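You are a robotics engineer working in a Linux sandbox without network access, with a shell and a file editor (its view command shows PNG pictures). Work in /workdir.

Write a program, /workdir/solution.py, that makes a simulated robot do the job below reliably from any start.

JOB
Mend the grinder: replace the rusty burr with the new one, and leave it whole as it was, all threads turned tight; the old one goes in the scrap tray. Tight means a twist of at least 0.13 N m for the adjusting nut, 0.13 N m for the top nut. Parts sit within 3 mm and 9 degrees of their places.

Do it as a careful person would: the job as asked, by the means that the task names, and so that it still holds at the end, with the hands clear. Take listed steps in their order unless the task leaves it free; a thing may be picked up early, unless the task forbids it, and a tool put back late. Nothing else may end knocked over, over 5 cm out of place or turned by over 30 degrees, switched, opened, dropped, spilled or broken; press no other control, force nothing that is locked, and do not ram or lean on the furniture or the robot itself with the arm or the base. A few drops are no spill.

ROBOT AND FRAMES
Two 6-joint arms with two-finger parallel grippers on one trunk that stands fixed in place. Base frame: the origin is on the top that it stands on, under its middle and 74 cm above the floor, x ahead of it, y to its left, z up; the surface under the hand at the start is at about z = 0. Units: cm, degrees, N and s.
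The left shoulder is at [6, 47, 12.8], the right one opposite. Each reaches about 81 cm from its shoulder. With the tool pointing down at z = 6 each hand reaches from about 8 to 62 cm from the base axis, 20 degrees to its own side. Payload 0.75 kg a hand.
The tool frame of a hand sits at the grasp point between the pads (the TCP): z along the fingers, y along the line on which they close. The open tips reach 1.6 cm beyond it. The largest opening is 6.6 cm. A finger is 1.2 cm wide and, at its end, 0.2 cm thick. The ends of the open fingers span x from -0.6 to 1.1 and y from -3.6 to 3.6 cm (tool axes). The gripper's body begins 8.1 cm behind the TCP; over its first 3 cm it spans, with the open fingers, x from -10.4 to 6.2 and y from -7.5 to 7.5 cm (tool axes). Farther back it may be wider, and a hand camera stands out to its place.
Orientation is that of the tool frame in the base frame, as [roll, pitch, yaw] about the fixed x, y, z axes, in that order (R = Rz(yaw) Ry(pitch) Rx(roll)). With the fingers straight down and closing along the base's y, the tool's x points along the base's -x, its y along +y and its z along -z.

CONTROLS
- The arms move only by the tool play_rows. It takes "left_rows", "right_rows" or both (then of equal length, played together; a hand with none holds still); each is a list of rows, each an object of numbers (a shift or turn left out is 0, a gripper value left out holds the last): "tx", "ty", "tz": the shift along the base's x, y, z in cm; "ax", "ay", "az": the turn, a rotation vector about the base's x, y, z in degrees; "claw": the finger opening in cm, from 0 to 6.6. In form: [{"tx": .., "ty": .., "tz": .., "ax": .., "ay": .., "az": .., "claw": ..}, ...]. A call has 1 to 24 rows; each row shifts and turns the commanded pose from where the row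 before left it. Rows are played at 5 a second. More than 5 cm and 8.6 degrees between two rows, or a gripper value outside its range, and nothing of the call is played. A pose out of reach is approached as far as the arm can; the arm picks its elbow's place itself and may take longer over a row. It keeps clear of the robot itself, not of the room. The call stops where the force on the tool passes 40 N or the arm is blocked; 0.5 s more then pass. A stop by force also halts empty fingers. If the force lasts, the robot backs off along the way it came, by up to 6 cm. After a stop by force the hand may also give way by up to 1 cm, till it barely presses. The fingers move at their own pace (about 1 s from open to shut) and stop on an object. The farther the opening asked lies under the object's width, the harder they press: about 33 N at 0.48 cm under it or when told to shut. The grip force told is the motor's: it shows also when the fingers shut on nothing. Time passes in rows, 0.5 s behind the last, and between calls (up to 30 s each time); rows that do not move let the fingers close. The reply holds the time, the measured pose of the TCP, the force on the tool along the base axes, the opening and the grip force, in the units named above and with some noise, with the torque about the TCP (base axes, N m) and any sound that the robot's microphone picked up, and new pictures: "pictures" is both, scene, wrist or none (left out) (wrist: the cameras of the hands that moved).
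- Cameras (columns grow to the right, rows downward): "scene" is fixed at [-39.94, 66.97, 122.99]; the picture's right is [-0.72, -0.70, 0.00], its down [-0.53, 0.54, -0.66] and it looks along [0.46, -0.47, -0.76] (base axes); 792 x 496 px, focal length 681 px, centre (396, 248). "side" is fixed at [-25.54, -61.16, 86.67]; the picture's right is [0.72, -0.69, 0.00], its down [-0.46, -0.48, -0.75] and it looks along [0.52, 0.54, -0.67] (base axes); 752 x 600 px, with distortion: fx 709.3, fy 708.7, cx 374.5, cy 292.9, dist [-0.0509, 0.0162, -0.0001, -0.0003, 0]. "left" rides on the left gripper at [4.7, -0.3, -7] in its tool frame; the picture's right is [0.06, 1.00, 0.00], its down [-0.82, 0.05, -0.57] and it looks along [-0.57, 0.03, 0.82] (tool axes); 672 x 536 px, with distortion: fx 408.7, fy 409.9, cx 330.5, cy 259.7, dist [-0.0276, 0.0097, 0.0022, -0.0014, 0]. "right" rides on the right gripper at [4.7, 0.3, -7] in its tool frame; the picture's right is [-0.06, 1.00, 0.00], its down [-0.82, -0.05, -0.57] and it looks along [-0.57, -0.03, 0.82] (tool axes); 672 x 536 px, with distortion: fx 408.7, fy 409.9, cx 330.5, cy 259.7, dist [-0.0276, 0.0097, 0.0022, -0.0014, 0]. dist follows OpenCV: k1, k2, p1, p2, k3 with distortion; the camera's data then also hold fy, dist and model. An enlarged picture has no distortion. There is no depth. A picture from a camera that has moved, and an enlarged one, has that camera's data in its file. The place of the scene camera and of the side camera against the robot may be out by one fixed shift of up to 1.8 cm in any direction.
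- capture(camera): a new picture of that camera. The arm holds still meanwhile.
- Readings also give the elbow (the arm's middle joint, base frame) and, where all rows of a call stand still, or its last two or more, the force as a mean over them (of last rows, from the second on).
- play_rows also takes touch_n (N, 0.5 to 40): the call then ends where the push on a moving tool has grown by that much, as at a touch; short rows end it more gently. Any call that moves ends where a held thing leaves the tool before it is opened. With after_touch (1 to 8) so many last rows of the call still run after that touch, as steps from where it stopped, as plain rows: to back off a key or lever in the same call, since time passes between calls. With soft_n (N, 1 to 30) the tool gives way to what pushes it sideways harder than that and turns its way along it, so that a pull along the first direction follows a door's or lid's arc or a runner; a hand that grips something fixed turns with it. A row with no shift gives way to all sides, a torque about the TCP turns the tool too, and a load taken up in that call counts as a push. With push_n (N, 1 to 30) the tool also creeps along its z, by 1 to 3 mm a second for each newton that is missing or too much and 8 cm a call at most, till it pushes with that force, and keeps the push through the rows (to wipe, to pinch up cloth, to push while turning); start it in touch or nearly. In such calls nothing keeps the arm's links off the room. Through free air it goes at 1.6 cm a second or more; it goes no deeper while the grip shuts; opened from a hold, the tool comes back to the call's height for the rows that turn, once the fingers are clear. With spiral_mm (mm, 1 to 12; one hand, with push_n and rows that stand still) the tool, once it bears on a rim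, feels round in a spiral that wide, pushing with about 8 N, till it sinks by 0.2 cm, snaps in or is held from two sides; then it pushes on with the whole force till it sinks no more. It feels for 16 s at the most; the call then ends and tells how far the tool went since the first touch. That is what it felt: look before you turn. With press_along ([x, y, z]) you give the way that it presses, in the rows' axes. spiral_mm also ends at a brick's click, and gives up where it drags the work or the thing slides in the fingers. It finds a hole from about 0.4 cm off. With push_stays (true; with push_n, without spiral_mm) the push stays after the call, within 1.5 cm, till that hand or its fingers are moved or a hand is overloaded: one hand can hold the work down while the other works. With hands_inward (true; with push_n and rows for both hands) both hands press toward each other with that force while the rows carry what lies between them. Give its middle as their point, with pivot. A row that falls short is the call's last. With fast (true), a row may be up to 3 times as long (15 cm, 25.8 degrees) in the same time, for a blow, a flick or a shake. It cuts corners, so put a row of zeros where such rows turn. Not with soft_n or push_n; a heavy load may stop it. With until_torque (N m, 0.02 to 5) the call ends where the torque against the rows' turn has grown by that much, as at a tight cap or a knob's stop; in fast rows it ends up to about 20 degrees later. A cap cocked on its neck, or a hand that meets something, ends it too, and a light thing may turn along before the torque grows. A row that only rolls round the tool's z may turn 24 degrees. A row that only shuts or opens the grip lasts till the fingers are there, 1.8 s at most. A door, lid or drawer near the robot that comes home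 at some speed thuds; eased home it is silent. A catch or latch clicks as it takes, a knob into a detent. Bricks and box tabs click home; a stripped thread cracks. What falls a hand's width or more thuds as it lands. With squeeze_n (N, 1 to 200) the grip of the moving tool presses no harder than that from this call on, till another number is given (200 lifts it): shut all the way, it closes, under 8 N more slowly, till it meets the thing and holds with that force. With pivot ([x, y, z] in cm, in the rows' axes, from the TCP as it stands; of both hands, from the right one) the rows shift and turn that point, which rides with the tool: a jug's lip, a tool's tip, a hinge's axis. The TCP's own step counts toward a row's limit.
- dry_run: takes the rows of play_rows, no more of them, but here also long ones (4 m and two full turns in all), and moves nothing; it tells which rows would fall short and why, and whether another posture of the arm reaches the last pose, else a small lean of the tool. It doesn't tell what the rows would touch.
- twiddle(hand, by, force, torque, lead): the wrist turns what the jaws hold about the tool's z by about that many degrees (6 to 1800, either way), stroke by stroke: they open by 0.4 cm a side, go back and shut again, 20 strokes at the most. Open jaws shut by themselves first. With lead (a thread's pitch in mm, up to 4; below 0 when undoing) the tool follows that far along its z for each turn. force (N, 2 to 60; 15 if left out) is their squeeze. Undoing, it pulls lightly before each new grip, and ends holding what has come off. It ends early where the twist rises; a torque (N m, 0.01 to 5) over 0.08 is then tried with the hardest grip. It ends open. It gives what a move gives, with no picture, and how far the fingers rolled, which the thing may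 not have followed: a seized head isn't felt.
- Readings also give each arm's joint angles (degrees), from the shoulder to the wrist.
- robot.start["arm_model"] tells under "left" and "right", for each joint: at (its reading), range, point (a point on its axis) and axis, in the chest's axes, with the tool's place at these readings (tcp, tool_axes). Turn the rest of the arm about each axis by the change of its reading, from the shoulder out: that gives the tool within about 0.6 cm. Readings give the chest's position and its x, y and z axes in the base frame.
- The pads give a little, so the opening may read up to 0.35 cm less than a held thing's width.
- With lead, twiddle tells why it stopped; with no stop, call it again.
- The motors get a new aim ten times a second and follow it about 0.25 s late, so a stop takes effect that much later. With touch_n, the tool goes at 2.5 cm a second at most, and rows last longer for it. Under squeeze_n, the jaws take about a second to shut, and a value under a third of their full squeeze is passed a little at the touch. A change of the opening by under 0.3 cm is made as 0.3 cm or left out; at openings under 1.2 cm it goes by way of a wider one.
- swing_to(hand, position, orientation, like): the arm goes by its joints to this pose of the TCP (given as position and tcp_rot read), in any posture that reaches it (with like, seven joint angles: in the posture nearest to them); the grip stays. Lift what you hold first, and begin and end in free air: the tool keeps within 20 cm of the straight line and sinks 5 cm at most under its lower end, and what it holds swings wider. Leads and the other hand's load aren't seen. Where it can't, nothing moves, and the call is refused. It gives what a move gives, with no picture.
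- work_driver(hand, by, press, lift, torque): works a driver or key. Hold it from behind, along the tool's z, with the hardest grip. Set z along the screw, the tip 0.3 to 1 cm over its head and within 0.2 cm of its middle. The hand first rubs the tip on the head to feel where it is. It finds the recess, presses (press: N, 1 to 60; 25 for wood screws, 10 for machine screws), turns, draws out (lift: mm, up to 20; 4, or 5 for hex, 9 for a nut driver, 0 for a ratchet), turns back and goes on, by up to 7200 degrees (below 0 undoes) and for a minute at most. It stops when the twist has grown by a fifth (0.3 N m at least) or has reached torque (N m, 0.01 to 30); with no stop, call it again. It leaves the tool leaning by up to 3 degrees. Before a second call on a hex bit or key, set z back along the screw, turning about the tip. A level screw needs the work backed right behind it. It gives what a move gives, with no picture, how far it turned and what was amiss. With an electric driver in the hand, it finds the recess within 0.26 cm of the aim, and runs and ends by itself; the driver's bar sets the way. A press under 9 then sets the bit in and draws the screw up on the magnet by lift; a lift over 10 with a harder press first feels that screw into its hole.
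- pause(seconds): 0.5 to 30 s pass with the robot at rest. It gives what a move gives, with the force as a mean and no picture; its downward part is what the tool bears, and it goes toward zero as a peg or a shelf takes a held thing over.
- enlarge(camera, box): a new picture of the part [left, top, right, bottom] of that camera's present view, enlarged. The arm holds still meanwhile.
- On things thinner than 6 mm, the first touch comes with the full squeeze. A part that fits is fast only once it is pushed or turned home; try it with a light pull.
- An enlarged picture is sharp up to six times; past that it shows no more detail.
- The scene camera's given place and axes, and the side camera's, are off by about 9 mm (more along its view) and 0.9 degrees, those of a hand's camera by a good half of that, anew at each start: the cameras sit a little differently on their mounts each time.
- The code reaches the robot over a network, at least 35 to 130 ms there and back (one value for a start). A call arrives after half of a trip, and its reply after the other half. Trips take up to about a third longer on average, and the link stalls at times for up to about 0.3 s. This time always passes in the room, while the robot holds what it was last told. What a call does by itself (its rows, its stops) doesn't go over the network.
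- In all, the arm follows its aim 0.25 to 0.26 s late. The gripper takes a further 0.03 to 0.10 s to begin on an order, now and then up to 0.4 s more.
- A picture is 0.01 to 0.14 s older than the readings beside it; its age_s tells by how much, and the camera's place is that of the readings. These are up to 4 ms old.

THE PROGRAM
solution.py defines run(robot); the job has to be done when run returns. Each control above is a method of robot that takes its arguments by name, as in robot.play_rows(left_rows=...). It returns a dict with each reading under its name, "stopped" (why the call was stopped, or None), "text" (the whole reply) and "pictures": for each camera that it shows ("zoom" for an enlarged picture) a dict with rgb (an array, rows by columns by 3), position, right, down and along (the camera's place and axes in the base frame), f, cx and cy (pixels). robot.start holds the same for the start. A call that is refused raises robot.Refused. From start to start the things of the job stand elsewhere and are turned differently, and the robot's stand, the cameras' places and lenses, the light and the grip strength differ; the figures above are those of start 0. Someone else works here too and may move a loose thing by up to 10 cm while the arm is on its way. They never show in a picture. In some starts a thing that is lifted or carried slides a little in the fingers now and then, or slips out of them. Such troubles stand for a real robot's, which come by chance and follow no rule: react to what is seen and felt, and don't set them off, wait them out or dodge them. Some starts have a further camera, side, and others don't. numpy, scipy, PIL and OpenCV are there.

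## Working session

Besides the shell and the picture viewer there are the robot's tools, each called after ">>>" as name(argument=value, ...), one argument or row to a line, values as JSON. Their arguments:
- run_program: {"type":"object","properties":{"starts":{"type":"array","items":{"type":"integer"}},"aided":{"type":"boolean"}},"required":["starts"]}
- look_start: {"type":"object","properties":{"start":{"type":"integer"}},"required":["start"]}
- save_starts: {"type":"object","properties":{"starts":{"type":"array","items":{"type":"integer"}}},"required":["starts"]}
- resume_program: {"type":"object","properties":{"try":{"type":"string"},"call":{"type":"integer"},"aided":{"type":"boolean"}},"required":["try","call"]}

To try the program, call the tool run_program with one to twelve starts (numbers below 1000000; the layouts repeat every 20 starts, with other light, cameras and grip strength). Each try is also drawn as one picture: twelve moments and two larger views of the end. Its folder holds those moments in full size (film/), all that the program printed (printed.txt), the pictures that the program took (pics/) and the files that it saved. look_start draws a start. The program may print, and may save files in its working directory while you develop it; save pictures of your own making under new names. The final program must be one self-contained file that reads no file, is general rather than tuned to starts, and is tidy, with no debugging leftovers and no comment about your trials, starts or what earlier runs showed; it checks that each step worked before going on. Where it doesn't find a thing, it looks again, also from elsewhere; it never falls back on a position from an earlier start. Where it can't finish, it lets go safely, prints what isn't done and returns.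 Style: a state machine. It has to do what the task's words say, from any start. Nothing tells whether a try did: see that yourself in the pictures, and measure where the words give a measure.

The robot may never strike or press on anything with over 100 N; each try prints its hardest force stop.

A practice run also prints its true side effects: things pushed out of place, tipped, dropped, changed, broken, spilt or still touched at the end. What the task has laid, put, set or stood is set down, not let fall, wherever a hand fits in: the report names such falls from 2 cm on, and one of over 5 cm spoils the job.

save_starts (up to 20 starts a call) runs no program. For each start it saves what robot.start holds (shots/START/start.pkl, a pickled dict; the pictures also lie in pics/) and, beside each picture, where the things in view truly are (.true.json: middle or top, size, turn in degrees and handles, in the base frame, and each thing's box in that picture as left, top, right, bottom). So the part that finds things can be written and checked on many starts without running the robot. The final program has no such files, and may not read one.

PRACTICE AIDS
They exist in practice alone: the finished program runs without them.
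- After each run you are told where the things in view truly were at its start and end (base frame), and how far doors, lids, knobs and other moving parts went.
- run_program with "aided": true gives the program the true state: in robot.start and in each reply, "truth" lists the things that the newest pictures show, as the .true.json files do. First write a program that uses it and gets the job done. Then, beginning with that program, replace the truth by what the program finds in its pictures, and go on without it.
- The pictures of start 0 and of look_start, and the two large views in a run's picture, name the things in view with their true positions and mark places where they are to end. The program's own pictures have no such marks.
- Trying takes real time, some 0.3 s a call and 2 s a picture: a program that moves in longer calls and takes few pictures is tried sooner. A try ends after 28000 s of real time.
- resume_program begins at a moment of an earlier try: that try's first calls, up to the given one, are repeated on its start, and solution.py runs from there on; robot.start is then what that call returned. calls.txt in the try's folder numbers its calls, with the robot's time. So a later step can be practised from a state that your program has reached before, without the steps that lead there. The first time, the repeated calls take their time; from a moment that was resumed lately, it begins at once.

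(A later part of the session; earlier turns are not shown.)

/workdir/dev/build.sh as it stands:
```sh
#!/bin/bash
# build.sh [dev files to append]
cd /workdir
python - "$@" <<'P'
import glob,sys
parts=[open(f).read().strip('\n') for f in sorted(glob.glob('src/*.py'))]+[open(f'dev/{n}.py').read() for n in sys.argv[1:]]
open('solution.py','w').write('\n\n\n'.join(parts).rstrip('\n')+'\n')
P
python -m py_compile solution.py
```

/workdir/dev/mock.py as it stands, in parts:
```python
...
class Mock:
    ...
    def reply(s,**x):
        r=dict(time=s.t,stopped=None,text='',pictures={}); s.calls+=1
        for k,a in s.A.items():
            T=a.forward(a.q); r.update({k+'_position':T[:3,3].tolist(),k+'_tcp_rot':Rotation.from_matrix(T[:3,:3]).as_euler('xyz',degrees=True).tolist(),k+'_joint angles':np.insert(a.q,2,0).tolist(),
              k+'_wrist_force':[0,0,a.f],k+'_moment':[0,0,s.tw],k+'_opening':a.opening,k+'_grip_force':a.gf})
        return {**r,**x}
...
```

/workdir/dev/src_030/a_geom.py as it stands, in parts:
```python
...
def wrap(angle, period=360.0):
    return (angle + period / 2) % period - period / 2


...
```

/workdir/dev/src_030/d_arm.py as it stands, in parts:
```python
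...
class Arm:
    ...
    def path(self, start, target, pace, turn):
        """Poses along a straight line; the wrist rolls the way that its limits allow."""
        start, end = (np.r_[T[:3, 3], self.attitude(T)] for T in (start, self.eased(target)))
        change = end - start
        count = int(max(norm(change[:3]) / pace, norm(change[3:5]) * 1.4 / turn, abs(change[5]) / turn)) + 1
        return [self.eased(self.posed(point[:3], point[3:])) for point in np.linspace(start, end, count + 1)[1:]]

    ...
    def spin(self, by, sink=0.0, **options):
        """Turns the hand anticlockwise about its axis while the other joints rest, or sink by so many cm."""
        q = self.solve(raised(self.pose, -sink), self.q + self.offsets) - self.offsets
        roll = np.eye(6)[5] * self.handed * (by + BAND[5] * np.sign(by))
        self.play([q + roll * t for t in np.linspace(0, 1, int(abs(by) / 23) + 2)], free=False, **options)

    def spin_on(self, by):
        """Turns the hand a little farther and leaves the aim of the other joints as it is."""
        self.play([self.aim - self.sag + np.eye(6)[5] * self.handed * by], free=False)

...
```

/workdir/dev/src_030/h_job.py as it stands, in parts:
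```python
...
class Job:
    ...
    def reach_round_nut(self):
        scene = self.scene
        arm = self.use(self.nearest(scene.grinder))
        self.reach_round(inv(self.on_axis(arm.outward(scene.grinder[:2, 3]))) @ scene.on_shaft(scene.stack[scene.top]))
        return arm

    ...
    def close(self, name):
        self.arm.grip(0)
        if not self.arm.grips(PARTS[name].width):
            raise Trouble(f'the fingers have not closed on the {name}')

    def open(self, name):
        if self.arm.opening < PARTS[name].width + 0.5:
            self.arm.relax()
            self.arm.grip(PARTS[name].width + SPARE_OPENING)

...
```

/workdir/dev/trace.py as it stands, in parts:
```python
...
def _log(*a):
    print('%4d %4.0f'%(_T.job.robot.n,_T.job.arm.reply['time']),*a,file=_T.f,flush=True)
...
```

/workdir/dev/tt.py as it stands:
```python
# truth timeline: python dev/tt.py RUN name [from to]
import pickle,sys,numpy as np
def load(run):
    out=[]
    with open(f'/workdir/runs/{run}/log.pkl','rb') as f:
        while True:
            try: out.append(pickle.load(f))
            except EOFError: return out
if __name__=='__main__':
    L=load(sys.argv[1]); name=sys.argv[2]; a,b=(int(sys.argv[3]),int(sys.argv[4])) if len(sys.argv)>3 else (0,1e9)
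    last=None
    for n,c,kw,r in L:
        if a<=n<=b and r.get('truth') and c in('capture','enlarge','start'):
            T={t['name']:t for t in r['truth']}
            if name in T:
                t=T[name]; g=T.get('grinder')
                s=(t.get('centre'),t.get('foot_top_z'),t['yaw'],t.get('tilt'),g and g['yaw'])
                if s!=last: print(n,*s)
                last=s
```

```bash
cd /workdir && cat src/f_scene.py
```

```text
# ---------------------------------------------------------------- what is where

MIDDLE, EXTENT = np.array([20.0, 0.0]), 55      # the part of the table that is mapped
CELLS, MAP = lattice(MIDDLE, EXTENT, 1), (2 * EXTENT + 1,) * 2
PATCH = np.ones((3, 3))                         # a cell and its neighbours
BETWEEN = 36                                    # how far from its middle the work between the two arms reaches
SIGHT = 45                                      # how far from a hand's camera the table is made out
LYING = spread(0.4, 0.4, 0.25, 0.5, 0.5, 10)    # how far a thing on the table may be from a guess of its pose


class Shot(namedtuple('Shot', 'arm q view front')):
    """A hand camera's picture with the arm's posture and what was in the hand."""

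    @property
    def camera(self):
        return self.arm.forward(self.q + self.arm.offsets) @ self.arm.mount


class Scene:
    """What is known of the grinder, the loose things and the table, and how it is found out."""

    def __init__(self, arms):
        self.arms = arms
        self.calibration = Calibration(arms)
        self.stack = {name: PARTS[name].seat for name in ['rusty burr', *UPPER_PARTS]}
        self.lying = {name: upright(*MIDDLE) for name in ('tray', 'burr')}
        self.missing = set(self.lying)
        self.rolls = {}     # for things that have strayed, and so may have fallen over: the angle at which they lie
        self.held = None
        self.room = None    # for each cell: how far it is from all that is not known to be bare table
        self.mishaps = []   # the poses in which a hand has met with trouble

    @property
    def grinder(self):
        return self.calibration.grinder

    @property
    def top(self):
        return [None, *self.stack][-1]

    @property
    def scrapped(self):
        """Whether the rusty burr lies in the tray."""
        burr, tray = self.lying.get('rusty burr'), self.lying['tray']
        return burr is not None and 'rusty burr' not in self.missing and np.abs((inv(tray) @ burr)[:2, 3]).max() < 4.5

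    def on_shaft(self, z, yaw=0.0):
        return self.grinder @ upright(0, 0, z, yaw)

    def pose_of(self, name):
        return self.lying[name] @ rolled(name, self.rolls.get(name, 0))

    def front(self, arm):
        """What rides in front of the arm's camera."""
        held = [] if arm.hold is None else [(PARTS[self.held].shape, inv(arm.mount) @ arm.hold)]
        return [*held, arm.hand()]

    def shoot(self, arm, box=None):
        return Shot(arm, arm.q, arm.look(box), self.front(arm))

    def shown(self, arm, tool, solids, pose):
        """How much of that body's outline the camera would show with the tool there."""
        return Outline(arm.lens, [(solids, inv(tool @ arm.mount) @ pose), *self.front(arm)], traced=[0]).weight.sum()

    def open_view(self, arm, tool, solids, pose):
        """The nearest tool pose beside the given one from which the held part leaves enough of that body in view."""
        ahead, left = heading(facing(tool)), heading(facing(tool) + 90)
        tools = [tool] + [shifted(tool, (*(y * left - 2 * ahead), 0)) for y in (5, -5, 8, -8, 11, -11)]
        shown = [self.shown(arm, T, solids, pose) for T in tools]
        enough = min(150, 0.85 * max(shown))
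        order = sorted(range(len(tools)), key=lambda k: (-min(shown[k], enough), (k + 1) // 2, -arm.spare(tools[k])))
        return next(tools[k] for k in order if k == 0 or arm.allows(tools[k]))

    def bodies(self, *without):
        """The shapes and poses of all whose place is known."""
        names = sorted(set(self.lying) - self.missing - set(without))
        loose = [(THINGS[name].shape, self.pose_of(name)) for name in names]
        return [*loose, (grinder_shape(self.stack), self.grinder)]

    def obstacles(self, *without):
        return columns(TRUNK + [solid for shape, pose in self.bodies(*without) for solid in placed(shape, pose)])

    # ---- the first survey

    def fit_mount(self, arm, shots):
        """Finds how the camera sits on the hand from the fingers, which alone stay dark in all its pictures."""
        view = copy(shots[0].view)
        view.rgb = np.max([shot.view.rgb for shot in shots], 0)
        fit = best(Fit(view, *arm.hand(), spread(0.5, 0.5, 0.6, 0.3, 0.3, 0.3), reach) for reach in (70, 40))
        if not sound(fit, 0.85):
            raise Trouble(f'the {arm.side} fingers are not to be made out')
        self.calibration.set_mount(arm, inv(fit.pose))

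    def guess_grinder(self, views):
        """Places the grinder where most of the (view, camera) pairs show a red patch as large as its cover."""
        places = [place for view, camera in views for area, place in red_patches(view, camera, 11.5)
                  if 35 < area < 110 and np.abs(place - MIDDLE).max() < BETWEEN]
        if not places:
            raise Trouble('the grinder is not in sight')
        groups = [[other for other in places if norm(other - place) < 6] for place in places]
        self.calibration.place_grinder(upright(*np.median(max(groups, key=len), 0)), 3)

    def calibrate(self, arm, first):
        """Takes a picture of the grinder at rest and learns the arm's errors from it."""
        shot = self.shoot(arm)
        fit = self.match(shot, grinder_shape(self.stack), 7, 48 if first else 18)
        if first:
            self.calibration.place_grinder(shot.camera @ fit.pose, 3)
        self.calibration.update(arm, fit)
        return shot

    def find_crank(self, shots):
        """Turns the grinder's frame by quarters till its x runs along the crank."""
        def evidence(yaw):
            return sum((self.fit_crank(shot, yaw).hit - 0.5).sum() for shot in shots)

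        self.calibration.state[-1] += max((0, 90, 180, 270), key=evidence)

    # ---- the table

    def table(self, shot):
        """The cells that the picture shows beside all that is known, and their colours."""
        view, to_camera = shot.view, inv(shot.camera)
        seen = apply(to_camera, np.c_[CELLS, np.zeros(len(CELLS))])
        pixels = view.project(seen)
        near = norm(CELLS - shot.camera[:2, 3], axis=1) < SIGHT
        cells = np.flatnonzero(view.inside(pixels, 3) & (seen[:, 2] > 5) & near)
        known = [(shape, to_camera @ pose) for shape, pose in self.bodies()] + shot.front
        covered = cv2.dilate(Outline(view, known, traced=[]).layers, np.ones((13, 13)))
        cells = cells[covered[tuple(pixels[cells, ::-1].astype(int).T)] == 0]
        return cells, log_colour(view.sample(pixels[cells] + lattice((0, 0), 2, 2)[:, None]).mean(0))

    def chart(self, shots):
        """Takes the table to be bare as far as its yellow, in the mean of all pictures, goes on without a step."""
        total, count = np.zeros((2, len(CELLS)))
        for arm in self.arms:
            cells, colours = map(np.concatenate, zip(*[self.table(shot) for shot in shots if shot.arm is arm]))
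            np.add.at(total, cells, light(colours) * off_table(colours)[:, 2])
            np.add.at(count, cells, light(colours))
        yellow = np.where(count > 0, total / np.maximum(count, 1), 1).reshape(MAP)
        even = ndimage.binary_opening(ndimage.morphological_gradient(yellow, footprint=PATCH) < 0.03, PATCH)
        labels, number = ndimage.label(even)
        stretches = [labels == k + 1 for k in range(number)]
        table = [stretch for stretch in stretches if stretch.sum() > 300 and abs(yellow[stretch].mean()) < 0.035]
        if not table:
            raise Trouble('the bare table is not to be made out')
        self.measure_room(ndimage.binary_dilation(np.any(table, 0), PATCH).ravel())

    def measure_room(self, bare):
        """Works out the room from the bare cells and those that known things take up."""
        bare = bare | (cKDTree(self.obstacles(*self.rolls)[:, :2]).query(CELLS)[0] < 4)
        bare = ndimage.binary_closing(bare.reshape(MAP), PATCH)
        self.room = (ndimage.distance_transform_edt(bare) - ndimage.distance_transform_edt(~bare)).ravel()

    def room_at(self, points):
        cells = np.atleast_2d(points)[:, :2] - MIDDLE + EXTENT
        return ndimage.map_coordinates(self.room.reshape(MAP), cells.T[::-1], order=1, mode='nearest')

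    def bar(self, place):
        self.measure_room((self.room > 0) & (norm(CELLS - place, axis=1) > 4))

    # ---- the grinder

    def match(self, shot, solids, reach, swing):
        """Fits the grinder where it is expected or, failing that, within that reach and swing of there.

        Its round parts fit at any turn, so the farther it seems to have turned, the more support that takes."""
        pose, covariance = self.calibration.predict(shot.arm)
        covariance = 4 * covariance + spread(0.1, 0.1, 0.1, 0.3, 0.3, 0.5)
        fit = best([Fit(shot.view, solids, pose, covariance, 12, before=shot.front)], 60)
        any_turn = swing >= 45
        if any_turn or not sound(fit, 0.75):
            yaws = yaw_of(self.grinder) + np.arange(-swing, swing + 1, 6)
            guesses = sweep(shot.view, shot.camera, solids, self.grinder[:3, 3], reach, yaws, shot.front)
            moved = best((Fit(shot.view, solids, inv(shot.camera) @ guess, spread(1, 1, 1, 4, 4, 4), 18,
                              before=shot.front) for guess in guesses[:4]), 60)
            doubt = 0 if any_turn or moved is None else abs(yaw_of(inv(pose) @ moved.pose)) / 250
            fit = moved if fit is None or sound(moved, fit.support + doubt) else fit
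        if not sound(fit, 0.6):
            raise Trouble('the grinder is not where it was')
        return fit

    def sight(self, arm, unsure=None, afresh=False):
        """Looks at the grinder and, if enough of it is in view, corrects its place against the arm."""
        shot, solids = self.shoot(arm), grinder_shape(self.stack, unsure)
        if self.shown(arm, arm.pose, solids, self.grinder) > 80:
            fit = self.match(shot, solids, *((12, 36) if afresh else (3, 12)))
            change = twist_of(inv(self.grinder) @ shot.camera @ fit.pose)
            self.calibration.loosen(0.03 + 0.5 * norm(change[:2]), 0.1 + 0.5 * abs(change[5]))
            self.calibration.update(arm, fit)
        return shot

    def gauge(self, arm):
        """Looks at the grinder and measures how high its top part sits. False if the part is not on the shaft."""
        name, part = self.top, PARTS[self.top]
        shot = self.sight(arm, unsure=name)
        grinder = inv(shot.camera) @ self.grinder
        below = grinder_shape({other: z for other, z in self.stack.items() if other != name})

        def fit_at(z):
            return Fit(shot.view, part.shape, grinder @ frame((0, 0, z), (0, part.droop, 0)),
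                       spread(0.05, 0.05, 0.3, 2, 3, 6), 8 + part.droop,
                       [(below, grinder)], [(shaft_above(z + part.height), grinder), *shot.front])

        fits = [fit_at(self.stack[name])]
        if not sound(best(fits), 0.7):
            fits += map(fit_at, np.arange(part.seat, CLEAR, 0.4))
        fit = best(fits)
        if sound(fit, 0.5):
            self.stack[name] = (inv(grinder) @ fit.pose)[2, 3]
        return sound(fit, 0.5)

    def fit_crank(self, shot, yaw):
        grinder = inv(shot.camera) @ self.grinder
        return Fit(shot.view, PARTS['crank'].shape, grinder @ upright(0, 0, PARTS['crank'].seat, yaw),
                   spread(0.1, 0.1, 0.1, 1, 1, 2), 6, [(BODY, grinder)], shot.front)

    def crank_turn(self, arm):
        """Looks how far the crank of the whole grinder is turned on its shaft."""
        shot = self.sight(arm, afresh=True)
        fit = best(self.fit_crank(shot, yaw) for yaw in range(-6, 7))
        if not sound(fit, 0.4):
            raise Trouble('the crank is not to be made out')
        return yaw_of(inv(self.grinder) @ shot.camera @ fit.pose)

    def rise(self, arm, most):
        """How far the grinder has come off the table with a hand that has risen by the most."""
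        shot = self.shoot(arm)
        pose, covariance = self.calibration.predict(arm)
        covariance = 4 * covariance + spread(0.2, 0.2, 0.3, 1, 1, 1)
        fit = best((Fit(shot.view, grinder_shape(self.stack), pose @ upright(0, 0, z), covariance, 10,
                        before=shot.front) for z in (0, most / 2, most)), least=80)
        return (inv(pose) @ fit.pose)[2, 3] if sound(fit, 0.6) else 0.0

    # ---- loose things

    def vacant(self, name, pose):
        """Whether the part can lie there. One that has not strayed may have hidden the table from the survey."""
        place = apply(pose, np.mean([solid.points.mean(0) for solid in PARTS[name].shape], 0))[:2]
        others = [T[:2, 3] for other, T in self.lying.items() if other not in (name, 'tray', *self.missing)]
        return self.room_at(place)[0] > (1 if name in self.rolls else -3) and all(norm(place - p) > 2 for p in others)

    def spot(self, name, shot, reach, support, around=None):
        """Takes the thing to lie where the picture shows it, within reach of its last place or another.

        Gives the support for that, or 0 if there is less than asked."""
        thing, last = THINGS[name], self.lying[name]
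        size, centre = radius_of(thing.shape), last[:3, 3] if around is None else around
        front = shot.front + [(grinder_shape(self.stack), inv(shot.camera) @ self.grinder)] * (name in self.missing)
        fits = {}
        for roll in [0, *thing.rolls * (name in self.rolls)]:
            stance, period = rolled(name, roll), 360 if roll % 180 else thing.period
            axes = np.kron(np.eye(2), stance[:3, :3])
            yaws = yaw_of(last) + np.arange(-period / 2, period / 2 + 1, min(22.5, 70 / size))
            poses = [pose for pose in sweep(shot.view, shot.camera, thing.shape, centre, reach, yaws, front, stance)
                     if name == 'tray' or self.vacant(name, pose)]
            for pose in [last @ stance] * (name not in self.missing) + poses[:4]:
                fit = Fit(shot.view, thing.shape, inv(shot.camera) @ pose, axes.T @ LYING @ axes, 10, before=front)
                fits[fit] = roll
        shown = 0.75 * (around is not None)
        fit = best((fit for fit in fits if fit.tint > 0.22 and fit.shown > shown), least=min(10 * size, 45))
        if not sound(fit, support):
            return 0
        self.lying[name] = levelled(shot.camera @ fit.pose @ inv(rolled(name, fits[fit])))
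        self.missing.discard(name)
        if name in self.rolls:
            self.rolls[name] = fits[fit]
        self.measure_room(self.room > 0)
        return fit.support

    def blots(self, shot):
        """The places where something small and unknown shows amid bare table."""
        cells, colours = self.table(shot)
        bare = (self.room[cells] > 2) & (norm(CELLS[cells], axis=1) > 8)
        odd, off = np.zeros(MAP, np.uint8), off_table(colours[bare])
        odd.flat[cells[bare]] = (norm(off[:, 1:], axis=1) > 0.06) | (np.abs(off[:, 0]) > 0.3)
        _, _, sizes, middles = cv2.connectedComponentsWithStats(odd)
        return [middle + MIDDLE - EXTENT for middle, area in zip(middles, sizes[:, cv2.CC_STAT_AREA]) if 2 < area < 250]

    def seek(self, arm, name):
        """Looks for a missing thing all over the picture; for one that has strayed, closely at blots and the tray."""
        shot, reach = self.shoot(arm), max(radius_of(THINGS[name].shape) + 1.5, 4)
        if name not in self.rolls:
            return self.spot(name, shot, BETWEEN, THINGS[name].sure)
        last, tray = self.lying[name][:2, 3], self.lying['tray'][:2, 3]
        places = self.blots(shot) + [tray] * bool(norm(tray - last) < 15)
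        for place in sorted(places, key=lambda place: norm(place - last))[:8]:
            seen = apply(inv(shot.camera), (*place, 0))
            if shot.view.inside(shot.view.project(seen)):
                close = self.shoot(arm, shot.view.box_round(seen, 12 * shot.view.f / seen[2]))
                if self.spot(name, close, reach, 0.62, (*place, 0)):
                    return True
        return False

    def locate(self, arm, name):
        """Finds a thing on the table under the hand. False if it lies so differently that plans have to change."""
        shot, last = self.shoot(arm), self.pose_of(name)
        if not (self.spot(name, shot, 2, 0.42 if self.rolls.get(name) else 0.58) or self.spot(name, shot, 12, 0.72)):
            self.lose(name, last)
            raise Trouble(f'the {name} is not where it was')
        change = twist_of(inv(last) @ self.pose_of(name))
        return norm(change[:3]) < 1.5 and norm(change[3:]) < 15

    def measure_hold(self, arm, closely=False):
        """Measures how the part sits in the fingers."""
        part = PARTS[self.held]
        if not arm.grips(part.width):
            raise Trouble(f'the {self.held} is not held as it should be')
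        if crosswise(arm.hold):
            return
        view, axes = arm.look(), np.kron(np.eye(2), arm.hold[:3, :3])
        prior = axes.T @ spread(0.3, 0.3, 0.3, 1.5, 4, 4) @ axes

        def fit_after(x=0.0, z=0.0, tilt=0.0):
            slide = frame(PADS + (x, 0, z), (0, tilt, 0)) @ frame(-PADS)
            return Fit(view, part.shape, inv(arm.mount) @ slide @ arm.hold, prior, 14, before=[arm.hand()])

        fit = best([fit_after()])
        if not sound(fit, 0.75):
            slid = best(fit_after(x, z, tilt) for x in (0, -0.5, 0.5) for z in (0, 0.5) for tilt in (0, -12, 12))
            fit = slid if fit is None or sound(slid, fit.support + 0.15) else fit
        if sound(fit, 0.5) and closely:
            view = arm.look(view.box_round(apply(fit.pose, (0, 0, 0.7 * part.height)), view.size[1] / 5))
            prior = inv(inv(prior) + 0.3 * fit.information)
            fit = best([Fit(view, part.shape, fit.pose, prior, 8, before=[arm.hand()])])
        if sound(fit, 0.5):
            arm.hold = arm.mount @ fit.pose

    def forget(self, name):
        for record in (self.stack, self.lying, self.rolls):
            record.pop(name, None)
        self.missing.discard(name)

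    def take(self, arm, name, pose):
        self.held, arm.hold = name, inv(arm.pose) @ pose
        self.forget(name)

    def put_on(self, name, z):
        self.forget(name)
        self.stack[name] = z

    def lose(self, name, pose):
        """The part has to be looked for, below that pose first."""
        self.forget(name)
        self.lying[name] = upright(*pose[:2, 3], 0, yaw_of(pose))
        self.missing.add(name)
        self.rolls[name] = 0

    def let_go(self, arm):
        """The name and the pose of the part that leaves the hand."""
        name, pose = self.held, arm.pose @ arm.hold
        self.held = arm.hold = None
        return name, pose
```

```bash
cd /workdir && cat > dev/t41.py <<'P'
# cover / burr yaw history relative to grinder
import sys,glob,os; sys.path.insert(0,'dev')
from tt import load
w=lambda a,p=360:(a+p/2)%p-p/2
for d in sorted(glob.glob('runs/02[679]_*')):
    run=os.path.basename(d)
    try: L=load(run)
    except Exception as e: continue
    out=[]
    for name,p,seat in (('hopper cover',360,10.3),('burr',90,8.2)):
        seq=[]
        for n,c,kw,r in L:
            if r.get('truth') and c in('capture','enlarge','start'):
                T={t['name']:t for t in r['truth']}
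                if name in T and 'grinder' in T: seq.append((n,T[name]['foot_top_z'][0],w(T[name]['yaw']-T['grinder']['yaw'],p),T[name]['yaw']))
        low=[i for i,s in enumerate(seq) if s[1]<3]
        if not low: continue
        after=seq[low[-1]:]
        after=[s for i,s in enumerate(after) if abs(s[1]-seat)<0.3]
        ys=[]
        for s in after:
            if not ys or ys[-1]!=s[2]: ys.append(s[2])
        out.append('%s %s'%(name[-5:],' '.join('%d'%y for y in ys[:1]+ys[-3:])))
    print(run,' | '.join('%-26s'%o for o in out))
P
python dev/t41.py
```

```text
026_start202 cover 1 1 2 1              | burr 1 1 0                
026_start203 cover 0 -1 0 -1            | burr 1 -1 0 -1            
026_start205 cover -1 -1                | burr 0 1 2 1              
026_start206 cover 0 0 -1               | burr 0 0                  
026_start210 cover -1 -1                | burr -2 -1 0 -1           
026_start211 cover -1 -1 0 -1           | burr 0 0 1 0              
026_start212 cover 2 2                  | burr 0 0                  
026_start215 cover 1 1                  | burr 0 0                  
026_start216 cover -1 -1                | burr 0 0                  
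026_start217 cover 1 1                  | burr 0 0                  
026_start218 cover 2 2 1 2              | burr -2 -2 0              
026_start219 cover -1 -1 -2             | burr 0 0 -1               
027_start300 cover -1 -1 0              | burr 0 0                  
027_start301 cover -3 -3                | burr 1 1 0                
027_start303 cover 2 2 1 2              | burr 0 0 1                
027_start304 cover 0 0                  | burr 0 0                  
027_start305 cover 1 1 0 1              | burr 0 0                  
027_start307 cover 1 1                  | burr -1 -1 0              
027_start308 burr                      
027_start309 cover 2 2 3 2              | burr -1 -1 0 -1           
027_start310 cover 0 0 -1               | burr 1 1 0 -1             
027_start313 cover -3 -3 -2             | burr 0 0                  
027_start314 cover -1 0 -1 0            | burr 0 1 0 1              
027_start318 cover -2 -2                | burr -1 0 -1 0            
029_start300 cover -3 -3                | burr 1 1 0                
029_start400 cover 1 1 0 1              | burr 0 0 1 0              
029_start402 cover -2 -1 -2 -1          | burr 0 0                  
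029_start406 cover 2 2 3                | burr 0 0                  
029_start407 cover -1 -1                | burr 0 0 -1 0             
029_start408 cover -1 -1                | burr -1 -1 0 -1           
029_start409 cover -2 -2                | burr 0 0                  
029_start411 cover -2 -2 -1             | burr -1 -1 0 -1           
029_start413 cover 0 0 -2               | burr 0 0 -1               
029_start415 cover 2 2                  | burr 0 0 -1               
029_start417 cover -1 -1                | burr -1 -1                
029_start419 cover 0 0 1                | burr 0 -1 -2 -1           
```

```bash
cd /workdir && cat > dev/t42.py <<'P'
# torque stops while running a nut down
import sys,glob,os; sys.path.insert(0,'dev')
from tt import load
w=lambda a,p=360:(a+p/2)%p-p/2
for d in sorted(glob.glob('runs/02[679]_*')):
    run=os.path.basename(d)
    try: L=load(run)
    except Exception as e: continue
    def tr(i,step):
        while 0<=i<len(L):
            n,c,kw,r=L[i]
            if r.get('truth') and c in('capture','enlarge'):
                T={t['name']:t for t in r['truth']}
                g=T.get('grinder')
                return ' '.join('%s z%.1f y%d t%s'%(k[:3],T[k]['foot_top_z'][0],T[k]['yaw'],T[k]['tilt']) for k in('adjusting nut','top nut') if k in T and T[k]['foot_top_z'][0]>5)+(' G%s y%d'%(g['centre'][:2],g['yaw']) if g else '')
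            i+=step
    for i,(n,c,kw,r) in enumerate(L):
        if c=='play_rows' and 'until_torque' in kw and r.get('stopped'):
            side='left' if 'left_rows' in kw else 'right'
            print(run,n,side,'roll %.0f -> %.0f'%(L[i-1][3][side+'_joint angles'][-1],r[side+'_joint angles'][-1]),'M',r[side+'_moment'],'F',r[side+'_wrist_force'],'M0',L[i-1][3][side+'_moment'],'|',r['stopped'][:60])
            print('     before',tr(i,-1),'  after',tr(i,1))
P
python dev/t42.py; grep -H "Trouble" runs/030_*/printed.txt | cut -c1-250
```

```text
026_start210 1740 left roll 160 -> 103 M [0.0, -0.06, -0.02] F [-1.4, 2.3, -0.6] M0 [-0.04, -0.14, 0.04] | stopped in row 5 (left hand): the torque grew by the amount 
     before adj z14.0 y-172 t0 top z17.7 y2 t0 G[30.0, 5.3] y-108   after adj z14.0 y-172 t0 top z17.7 y-55 t0 G[30.0, 5.3] y-108
026_start216 859 left roll 160 -> 90 M [-0.09, 0.08, -0.05] F [0.0, 0.5, 4.6] M0 [0.03, 0.05, 0.02] | stopped in row 5 (left hand): the torque grew by the amount 
     before adj z14.6 y-35 t0 G[17.5, 4.9] y-145   after adj z14.6 y-103 t0 G[17.5, 4.9] y-145
027_start301 839 left roll 160 -> -69 M [-0.06, -0.13, 0.0] F [-3.1, 2.2, 5.7] M0 [-0.1, -0.05, -0.01] | stopped in row 12 (left hand): the torque grew by the amount
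     before adj z14.3 y45 t0 G[29.5, 10.6] y-43   after adj z14.2 y177 t0 G[29.5, 10.6] y-43
027_start305 811 left roll 161 -> 100 M [0.14, 0.01, -0.03] F [-0.5, 0.0, 6.4] M0 [-0.18, 0.09, 0.01] | stopped in row 5 (left hand): the torque grew by the amount 
     before adj z14.6 y47 t0 G[21.6, 11.5] y-104   after adj z14.6 y-14 t0 G[21.6, 11.5] y-104
027_start307 894 left roll 159 -> 108 M [-0.04, -0.04, -0.03] F [-0.5, 2.2, 0.9] M0 [-0.25, -0.17, 0.02] | stopped in row 4 (left hand): the torque grew by the amount 
     before adj z14.4 y18 t0 G[16.4, 1.1] y-132   after adj z14.4 y-33 t0 G[16.4, 1.1] y-132
027_start309 839 left roll 160 -> 106 M [0.02, -0.05, -0.03] F [-0.3, 1.7, 6.4] M0 [-0.05, 0.07, 0.01] | stopped in row 4 (left hand): the torque grew by the amount 
     before adj z14.7 y-71 t0 G[18.9, 16.6] y-135   after adj z14.7 y-124 t0 G[18.9, 16.6] y-135
027_start310 864 left roll 160 -> 104 M [-0.07, 0.04, -0.02] F [-1.4, 2.2, -3.0] M0 [-0.04, 0.0, 0.03] | stopped in row 5 (left hand): the torque grew by the amount 
     before adj z14.9 y-80 t0 G[30.7, 4.9] y-107   after adj z14.9 y-136 t0 G[30.7, 4.9] y-107
027_start313 809 right roll -161 -> -98 M [-0.27, 0.1, -0.03] F [2.3, 1.8, 5.2] M0 [-0.13, -0.16, -0.01] | stopped in row 5 (right hand): the torque grew by the amount
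     before adj z14.4 y62 t0 G[13.8, -11.7] y-82   after adj z14.4 y0 t0 G[13.8, -11.7] y-82
029_start300 861 left roll 160 -> 82 M [0.1, -0.02, -0.04] F [0.4, 0.1, 0.1] M0 [0.0, 0.18, 0.01] | stopped in row 5 (left hand): the torque grew by the amount 
     before adj z15.1 y-112 t0 G[15.9, 7.7] y-92   after adj z15.0 y171 t0 G[15.9, 7.7] y-92
029_start406 912 left roll 161 -> 113 M [-0.02, -0.02, -0.03] F [-0.2, 0.7, 4.0] M0 [-0.04, -0.24, 0.06] | stopped in row 4 (left hand): the torque grew by the amount 
     before adj z14.4 y93 t0 G[26.1, 5.5] y-77   after adj z14.4 y45 t0 G[26.1, 5.5] y-77
029_start408 1064 right roll -161 -> -94 M [-0.17, 0.24, -0.03] F [1.5, 3.6, 6.2] M0 [0.17, -0.16, 0.0] | stopped in row 5 (right hand): the torque grew by the amount
     before adj z14.4 y78 t0 G[33.8, -4.3] y-87   after adj z14.4 y12 t0 G[33.8, -4.3] y-87
029_start413 785 right roll -159 -> -79 M [-0.16, 0.07, -0.01] F [1.2, -0.1, 6.2] M0 [0.06, -0.04, 0.01] | stopped in row 6 (right hand): the torque grew by the amount
     before adj z14.4 y25 t0 G[13.7, -11.7] y-82   after adj z14.4 y-55 t0 G[13.7, -11.7] y-82
029_start417 826 left roll 161 -> 108 M [-0.03, 0.01, -0.01] F [-0.1, 0.5, 4.7] M0 [-0.05, -0.07, 0.0] | stopped in row 4 (left hand): the torque grew by the amount 
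     before adj z14.7 y3 t0 G[19.8, 13.0] y-50   after adj z14.7 y-49 t0 G[19.8, 13.0] y-50
runs/030_start500/printed.txt:Trouble: the rusty burr is not where it was.
runs/030_start503/printed.txt:Trouble: the cover does not come off.
runs/030_start503/printed.txt:Trouble: the left arm did not get through (stopped in row 6 (left hand): the torque grew by the amount asked; the commanded pose is now the measured one).
runs/030_start504/printed.txt:Trouble: the left arm did not get through (stopped in row 4 (left hand): the held thing left the tool; the commanded pose is now the measured one).
runs/030_start505/printed.txt:Trouble: the left arm did not get through (stopped in row 4 (left hand): the torque grew by the amount asked; the commanded pose is now the measured one).
runs/030_start508/printed.txt:Trouble: the right arm did not get through (stopped in row 10 (right hand): the torque grew by the amount asked; the commanded pose is now the measured one).
runs/030_start510/printed.txt:Trouble: the left arm did not get through (stopped in row 6 (left hand): the held thing left the tool; the commanded pose is now the measured one).
runs/030_start510/printed.txt:Trouble: the left arm did not get through (stopped in row 4 (left hand): the held thing left the tool; the commanded pose is now the measured one).
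runs/030_start510/printed.txt:Trouble: the left arm did not get through (stopped in row 4 (left hand): the torque grew by the amount asked; the commanded pose is now the measured one).
runs/030_start510/printed.txt:Trouble: the top nut is not to be seen on the shaft.
runs/030_start513/printed.txt:Trouble: the right arm did not get through (stopped in row 5 (right hand): the torque grew by the amount asked; the commanded pose is now the measured one).
runs/030_start516/printed.txt:Trouble: the left arm did not get through (stopped in row 4 (left hand): the held thing left the tool; the commanded pose is now the measured one).
```

```bash
cd /workdir && cat dev/rec.py; ls dev; cat dev/e_drop.py; python - <<'P'
import sys; sys.path.insert(0,'dev')
from tt import load
L=load('029_start402')
for n,c,kw,r in L[1368:1404]:
    T={t['name']:t for t in r.get('truth') or []}
    print(n,c,r.get('left_joint angles',[0])[-1],r.get('right_joint angles',[0])[-1],r.get('left_moment'),r.get('right_moment'),[(T[k]['yaw']) for k in('top nut','grinder crank','grinder') if k in T])
P
```

```text
import pickle as _pk, time as _time
class Rec:
    """dev wrapper: logs every call and reply"""
    def __init__(s, robot):
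        s._r=robot; s.Refused=robot.Refused; s.start=robot.start; s.log=[]; s.n=0
        s._add('start',{},robot.start)
    def _add(s,name,kw,r):
        q={k:v for k,v in r.items() if k!='pictures'}
        q['pictures']={c:{k:v for k,v in p.items() if k!='rgb'} for c,p in (r.get('pictures') or {}).items()}
        s.log.append((s.n,name,kw,q))
        with open('log.pkl','ab') as f: _pk.dump(s.log[-1],f)
    def __getattr__(s,name):
        f=getattr(s._r,name)
        def g(**kw):
            s.n+=1
            t0=_time.time(); r=f(**kw); r['real']=_time.time()-t0; s._add(name,kw,r); return r
        return g
allmock.sh
base0.py
base1.py
base2.py
base3.py
build.sh
cs.py
dr.py
e1.py
e10.py
e11.py
e12.py
e13.py
e14.py
e2.py
e3.py
e4.py
e5.py
e6.py
e7.py
e8.py
e9.py
e_crank.py
e_drop.py
fing.py
fing2.py
fric.py
fric2.py
g.pkl
gm.py
h.py
harv.py
harv2.py
hsurvey.py
kin.py
ld.py
lg.sh
mk.sh
mock.py
ms.sh
plot.py
poses.pkl
pv.py
rec.py
rp.py
shape.py
shape2.py
sheet.py
sol_022.py
sol_024.py
sol_030.py
src_023
src_024
src_025
src_026
src_027
src_029
src_030
sub.py
t1.py
t10.py
t11.py
t12.py
t13.py
t14.py
t15.py
t16.py
t17.py
t18.py
t19.py
t2.py
t20.py
t21.py
t22.py
t23.py
t24.py
t25.py
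t26.py
t27.py
t28.py
t29.py
t3.py
t30.py
t31.py
t32.py
t33.py
t34.py
t35.py
t36.py
t37.py
t38.py
t4.py
t40.py
t41.py
t42.py
t5.py
t6.py
t7.py
t8.py
t9.py
trace.py
tt.py
vw.py
# ---- dev experiment: lay parts on their sides and practise standing them up
class DropJob(Job):
    def __init__(s,robot):
        super().__init__(robot); s.rng=np.random.default_rng(int(abs(robot.start['left_position'][0])*1000+abs(robot.start['right_position'][1])*100))
        s.ex='burr'; s.stage=0; s.result=[]
    @property
    def due(s): return s.ex
    def next(s,how):
        s.result.append((s.ex,how)); _log('##',how,s.ex,_truth(s.ex))
        s.ex={'burr':'top nut','top nut':'crank','crank':None}[s.ex]; s.stage=0; s.troubles=0
        return s.choose
    def finish(s): print(s.result)
    def choose(s):
        sc=s.scene
        if s.ex is None: return s.finish
        if s.troubles>8:
            if sc.held: print(s.result,'stuck'); return None
            sc.forget(s.ex); return s.next('FAILED')
        if sc.missing or sc.held or s.ex in sc.stack: return super().choose()
        return s.pick_up
    def carry(s):
        sc=s.scene; name=sc.held; arm=s.use(next(a for a in s.arms if a.hold is not None))
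        if arm.pose[2,3]<20: arm.glide(raised(arm.pose,TRAVEL-arm.pose[2,3]))
        if s.stage>=2:
            if crosswise(arm.hold): return s.park
            s.park(); return s.next('OK')
        pl=Planner(sc,name); spots=lattice(MIDDLE,40,2); tree=cKDTree(sc.obstacles()[:,:2])
        spots=spots[(np.minimum(tree.query(spots)[0],sc.room_at(spots))>(11 if name=='crank' else 7))&(spots[:,0]>8)&(norm(spots-arm.shoulder[:2],axis=1)<48)]
        for k in range(400):
            at=spots[s.rng.integers(len(spots))]
            if crosswise(arm.hold):
                lean=min(np.arange(-30,43),key=lambda l:abs((pointing_down((0,0,0),0,l)@arm.hold)[2,2]))
                R=pointing_down((0,0,0),s.rng.uniform(0,360),lean)
            else: R=arm.posed((*at,0),np.r_[68*heading(-90+s.rng.uniform(-30,30)),s.rng.choice([-90,90]) if name=='crank' else 0]); R[:3,3]=0
            pose=grounded(PARTS[name].shape,shifted(R@arm.hold,(*at,0))); T=pose@inv(arm.hold)
            T=raised(T,.3 if crosswise(arm.hold) else max(.5,(9.5 if name=='crank' else 6.5)-T[2,3]))
            b=arm.balls(T,5); low=b[b[:,2]-b[:,3]<22]
            if arm.spare(T)>3 and abs(arm.attitude(T)[2])<160 and (tree.query(low[:,:2])[0]-low[:,3]).min()>1 and sc.room_at(low).min()>3 and arm.allows(T): break
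        else: s.stage+=1; _log('## no spot'); return s.choose
        arm.travel(raised(T,3)); arm.glide(T,1); name,pose=sc.let_go(arm); sc.lose(name,pose); s.stage+=1; s.troubles=0
        _log('## laid',name,at,'tilt %.0f'%np.degrees(np.arccos(pose[2,2])))
        arm.grip(6.6); arm.glide(raised(arm.pose,6))
        return s.choose
def run(robot):
    _T.f=open('log.txt','w'); _T.job=DropJob(Rec(robot)); _T.job.run()
1368 play_rows 159.6 14.3 [0.18, 0.2, 0.02] [-0.04, -0.07, 0.0] [-69.0, -106.0, -107.0]
1369 play_rows 156.9 14.3 [-0.09, 0.02, 0.05] [-0.03, -0.11, -0.01] [-72.0, -106.0, -107.0]
1370 play_rows 154.0 14.3 [-0.07, -0.02, 0.05] [-0.01, -0.09, -0.04] [-75.0, -106.0, -107.0]
1371 play_rows 150.8 14.3 [0.01, 0.09, 0.0] [0.01, -0.04, -0.01] [-78.0, -106.0, -107.0]
1372 play_rows 142.8 14.3 [0.02, 0.03, 0.02] [0.0, -0.09, -0.02] [-86.0, -106.0, -107.0]
1373 play_rows 135.0 14.3 [0.03, 0.09, 0.04] [-0.03, -0.07, 0.01] [-93.0, -106.0, -107.0]
1374 play_rows 126.7 14.3 [-0.02, -0.17, 0.06] [-0.01, -0.06, 0.02] [-101.0, -106.0, -107.0]
1375 play_rows 119.1 14.3 [0.01, 0.02, 0.09] [-0.02, -0.1, -0.03] [-109.0, -106.0, -107.0]
1376 play_rows 111.3 14.3 [-0.08, -0.04, 0.17] [-0.04, -0.05, -0.01] [-116.0, -106.0, -107.0]
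1377 pause 111.1 14.3 [0.03, -0.02, 0.12] [-0.02, -0.12, -0.03] [-117.0, -106.0, -107.0]
1378 pause 111.0 14.3 [-0.05, -0.02, 0.09] [0.0, -0.06, -0.03] [-117.0, -106.0, -107.0]
1379 pause 110.9 14.3 [-0.02, -0.13, 0.06] [-0.03, -0.09, 0.03] [-117.0, -106.0, -107.0]
1380 play_rows 108.2 14.3 [0.02, -0.02, 0.13] [-0.04, -0.08, 0.0] [-118.0, -106.0, -107.0]
1381 play_rows 104.9 14.3 [-0.11, -0.18, 0.07] [-0.02, -0.05, -0.02] [-118.0, -106.0, -107.0]
1382 play_rows 102.3 14.3 [0.04, 0.05, 0.15] [-0.04, -0.08, -0.02] [-119.0, -106.0, -107.0]
1383 pause 102.1 14.3 [0.05, -0.04, 0.15] [0.0, -0.06, -0.01] [-119.0, -107.0, -107.0]
1384 pause 101.9 14.3 [-0.01, -0.08, 0.09] [-0.02, -0.06, -0.01] [-119.0, -107.0, -107.0]
1385 pause 101.8 14.3 [-0.02, -0.11, 0.13] [-0.02, -0.08, -0.04] [-119.0, -107.0, -107.0]
1386 play_rows 99.5 14.3 [-0.14, -0.17, 0.21] [0.0, -0.09, -0.01] [-121.0, -107.0, -107.0]
1387 pause 99.3 14.3 [-0.17, -0.25, 0.17] [0.01, -0.08, 0.04] [-121.0, -107.0, -107.0]
1388 pause 99.2 14.3 [-0.2, -0.26, 0.12] [-0.01, -0.07, -0.02] [-121.0, -107.0, -107.0]
1389 pause 99.1 14.3 [-0.17, -0.27, 0.08] [-0.03, -0.07, -0.01] [-121.0, -107.0, -107.0]
1390 play_rows 96.5 14.3 [-0.13, -0.2, 0.22] [0.0, -0.08, -0.02] [-123.0, -107.0, -107.0]
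1391 pause 96.2 14.3 [-0.17, -0.26, 0.19] [-0.02, -0.08, -0.03] [-123.0, -107.0, -107.0]
1392 pause 96.0 14.3 [-0.26, -0.29, 0.16] [0.0, -0.09, -0.02] [-124.0, -108.0, -107.0]
1393 pause 95.9 14.3 [-0.21, -0.31, 0.13] [0.0, -0.08, -0.01] [-124.0, -108.0, -107.0]
1394 play_rows 94.1 14.3 [0.16, -0.03, 0.24] [0.0, -0.09, 0.02] [-125.0, -108.0, -107.0]
1395 pause 93.9 14.3 [0.17, 0.04, 0.21] [-0.01, -0.11, -0.03] [-125.0, -108.0, -107.0]
1396 pause 93.7 14.3 [0.12, 0.06, 0.14] [-0.04, -0.06, 0.0] [-126.0, -108.0, -107.0]
1397 pause 93.5 14.3 [0.13, 0.05, 0.15] [-0.04, -0.07, -0.03] [-126.0, -108.0, -107.0]
1398 play_rows 90.9 14.3 [-0.1, -0.24, 0.28] [-0.03, -0.1, 0.01] [-128.0, -108.0, -107.0]
1399 pause 90.6 14.3 [-0.2, -0.27, 0.24] [-0.01, -0.11, -0.01] [-128.0, -109.0, -107.0]
1400 pause 90.3 14.3 [-0.12, -0.18, 0.2] [0.01, -0.1, -0.01] [-128.0, -109.0, -107.0]
1401 pause 90.2 14.3 [-0.11, -0.17, 0.14] [-0.01, -0.08, -0.04] [-128.0, -109.0, -107.0]
1402 play_rows 89.7 14.3 [-0.25, -0.42, -0.02] [-0.02, -0.11, 0.0] [-128.0, -109.0, -108.0]
1403 play_rows 89.6 14.3 [-0.06, -0.08, 0.02] [0.0, -0.06, -0.04] [-129.0, -109.0, -108.0]
```

```bash
cd /workdir && cat > dev/e_probe.py <<'P'
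# ---- dev experiment: what it takes to undo each nut, as found and as left
class ProbeJob(Job):
    probed=()
    def probe(s,label):
        name=s.scene.top; arm=s.reach_round_nut(); s.close(name); arm.spin(0); out=[]
        def yaw():
            T={t['name']:t for t in arm.reply.get('truth') or []}
            return wrap(T[name]['yaw']-T['grinder']['yaw']) if name in T and 'grinder' in T else np.nan
        y0=yaw(); tw=[]
        for k in range(24):
            arm.spin_on(2); tw.append(-arm.twist); out.append('%.2f@%.0f'%(-arm.twist,wrap(yaw()-y0)))
        _log('## probe',name,label,'y0 %.0f'%y0,' '.join(out))
        print(name,label,'peak %.2f'%np.max(np.convolve(tw,np.ones(2)/2,'valid')))
        s.open(name); s.nuts[name]='running'
    def unscrew(s):
        if s.nuts[s.scene.top]=='tight': s.probe('found')
        return super().unscrew()
    def screw_on(s):
        name=s.scene.top; r=super().screw_on()
        if s.nuts[name]=='tight' and name not in s.probed:
            s.probed+=(name,); s.probe('left')
        return r
def run(robot):
    _T.f=open('log.txt','w'); _T.job=ProbeJob(Rec(robot)); _T.job.run()
P
bash dev/build.sh rec trace e_probe && echo ok
```

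```text
ok
```

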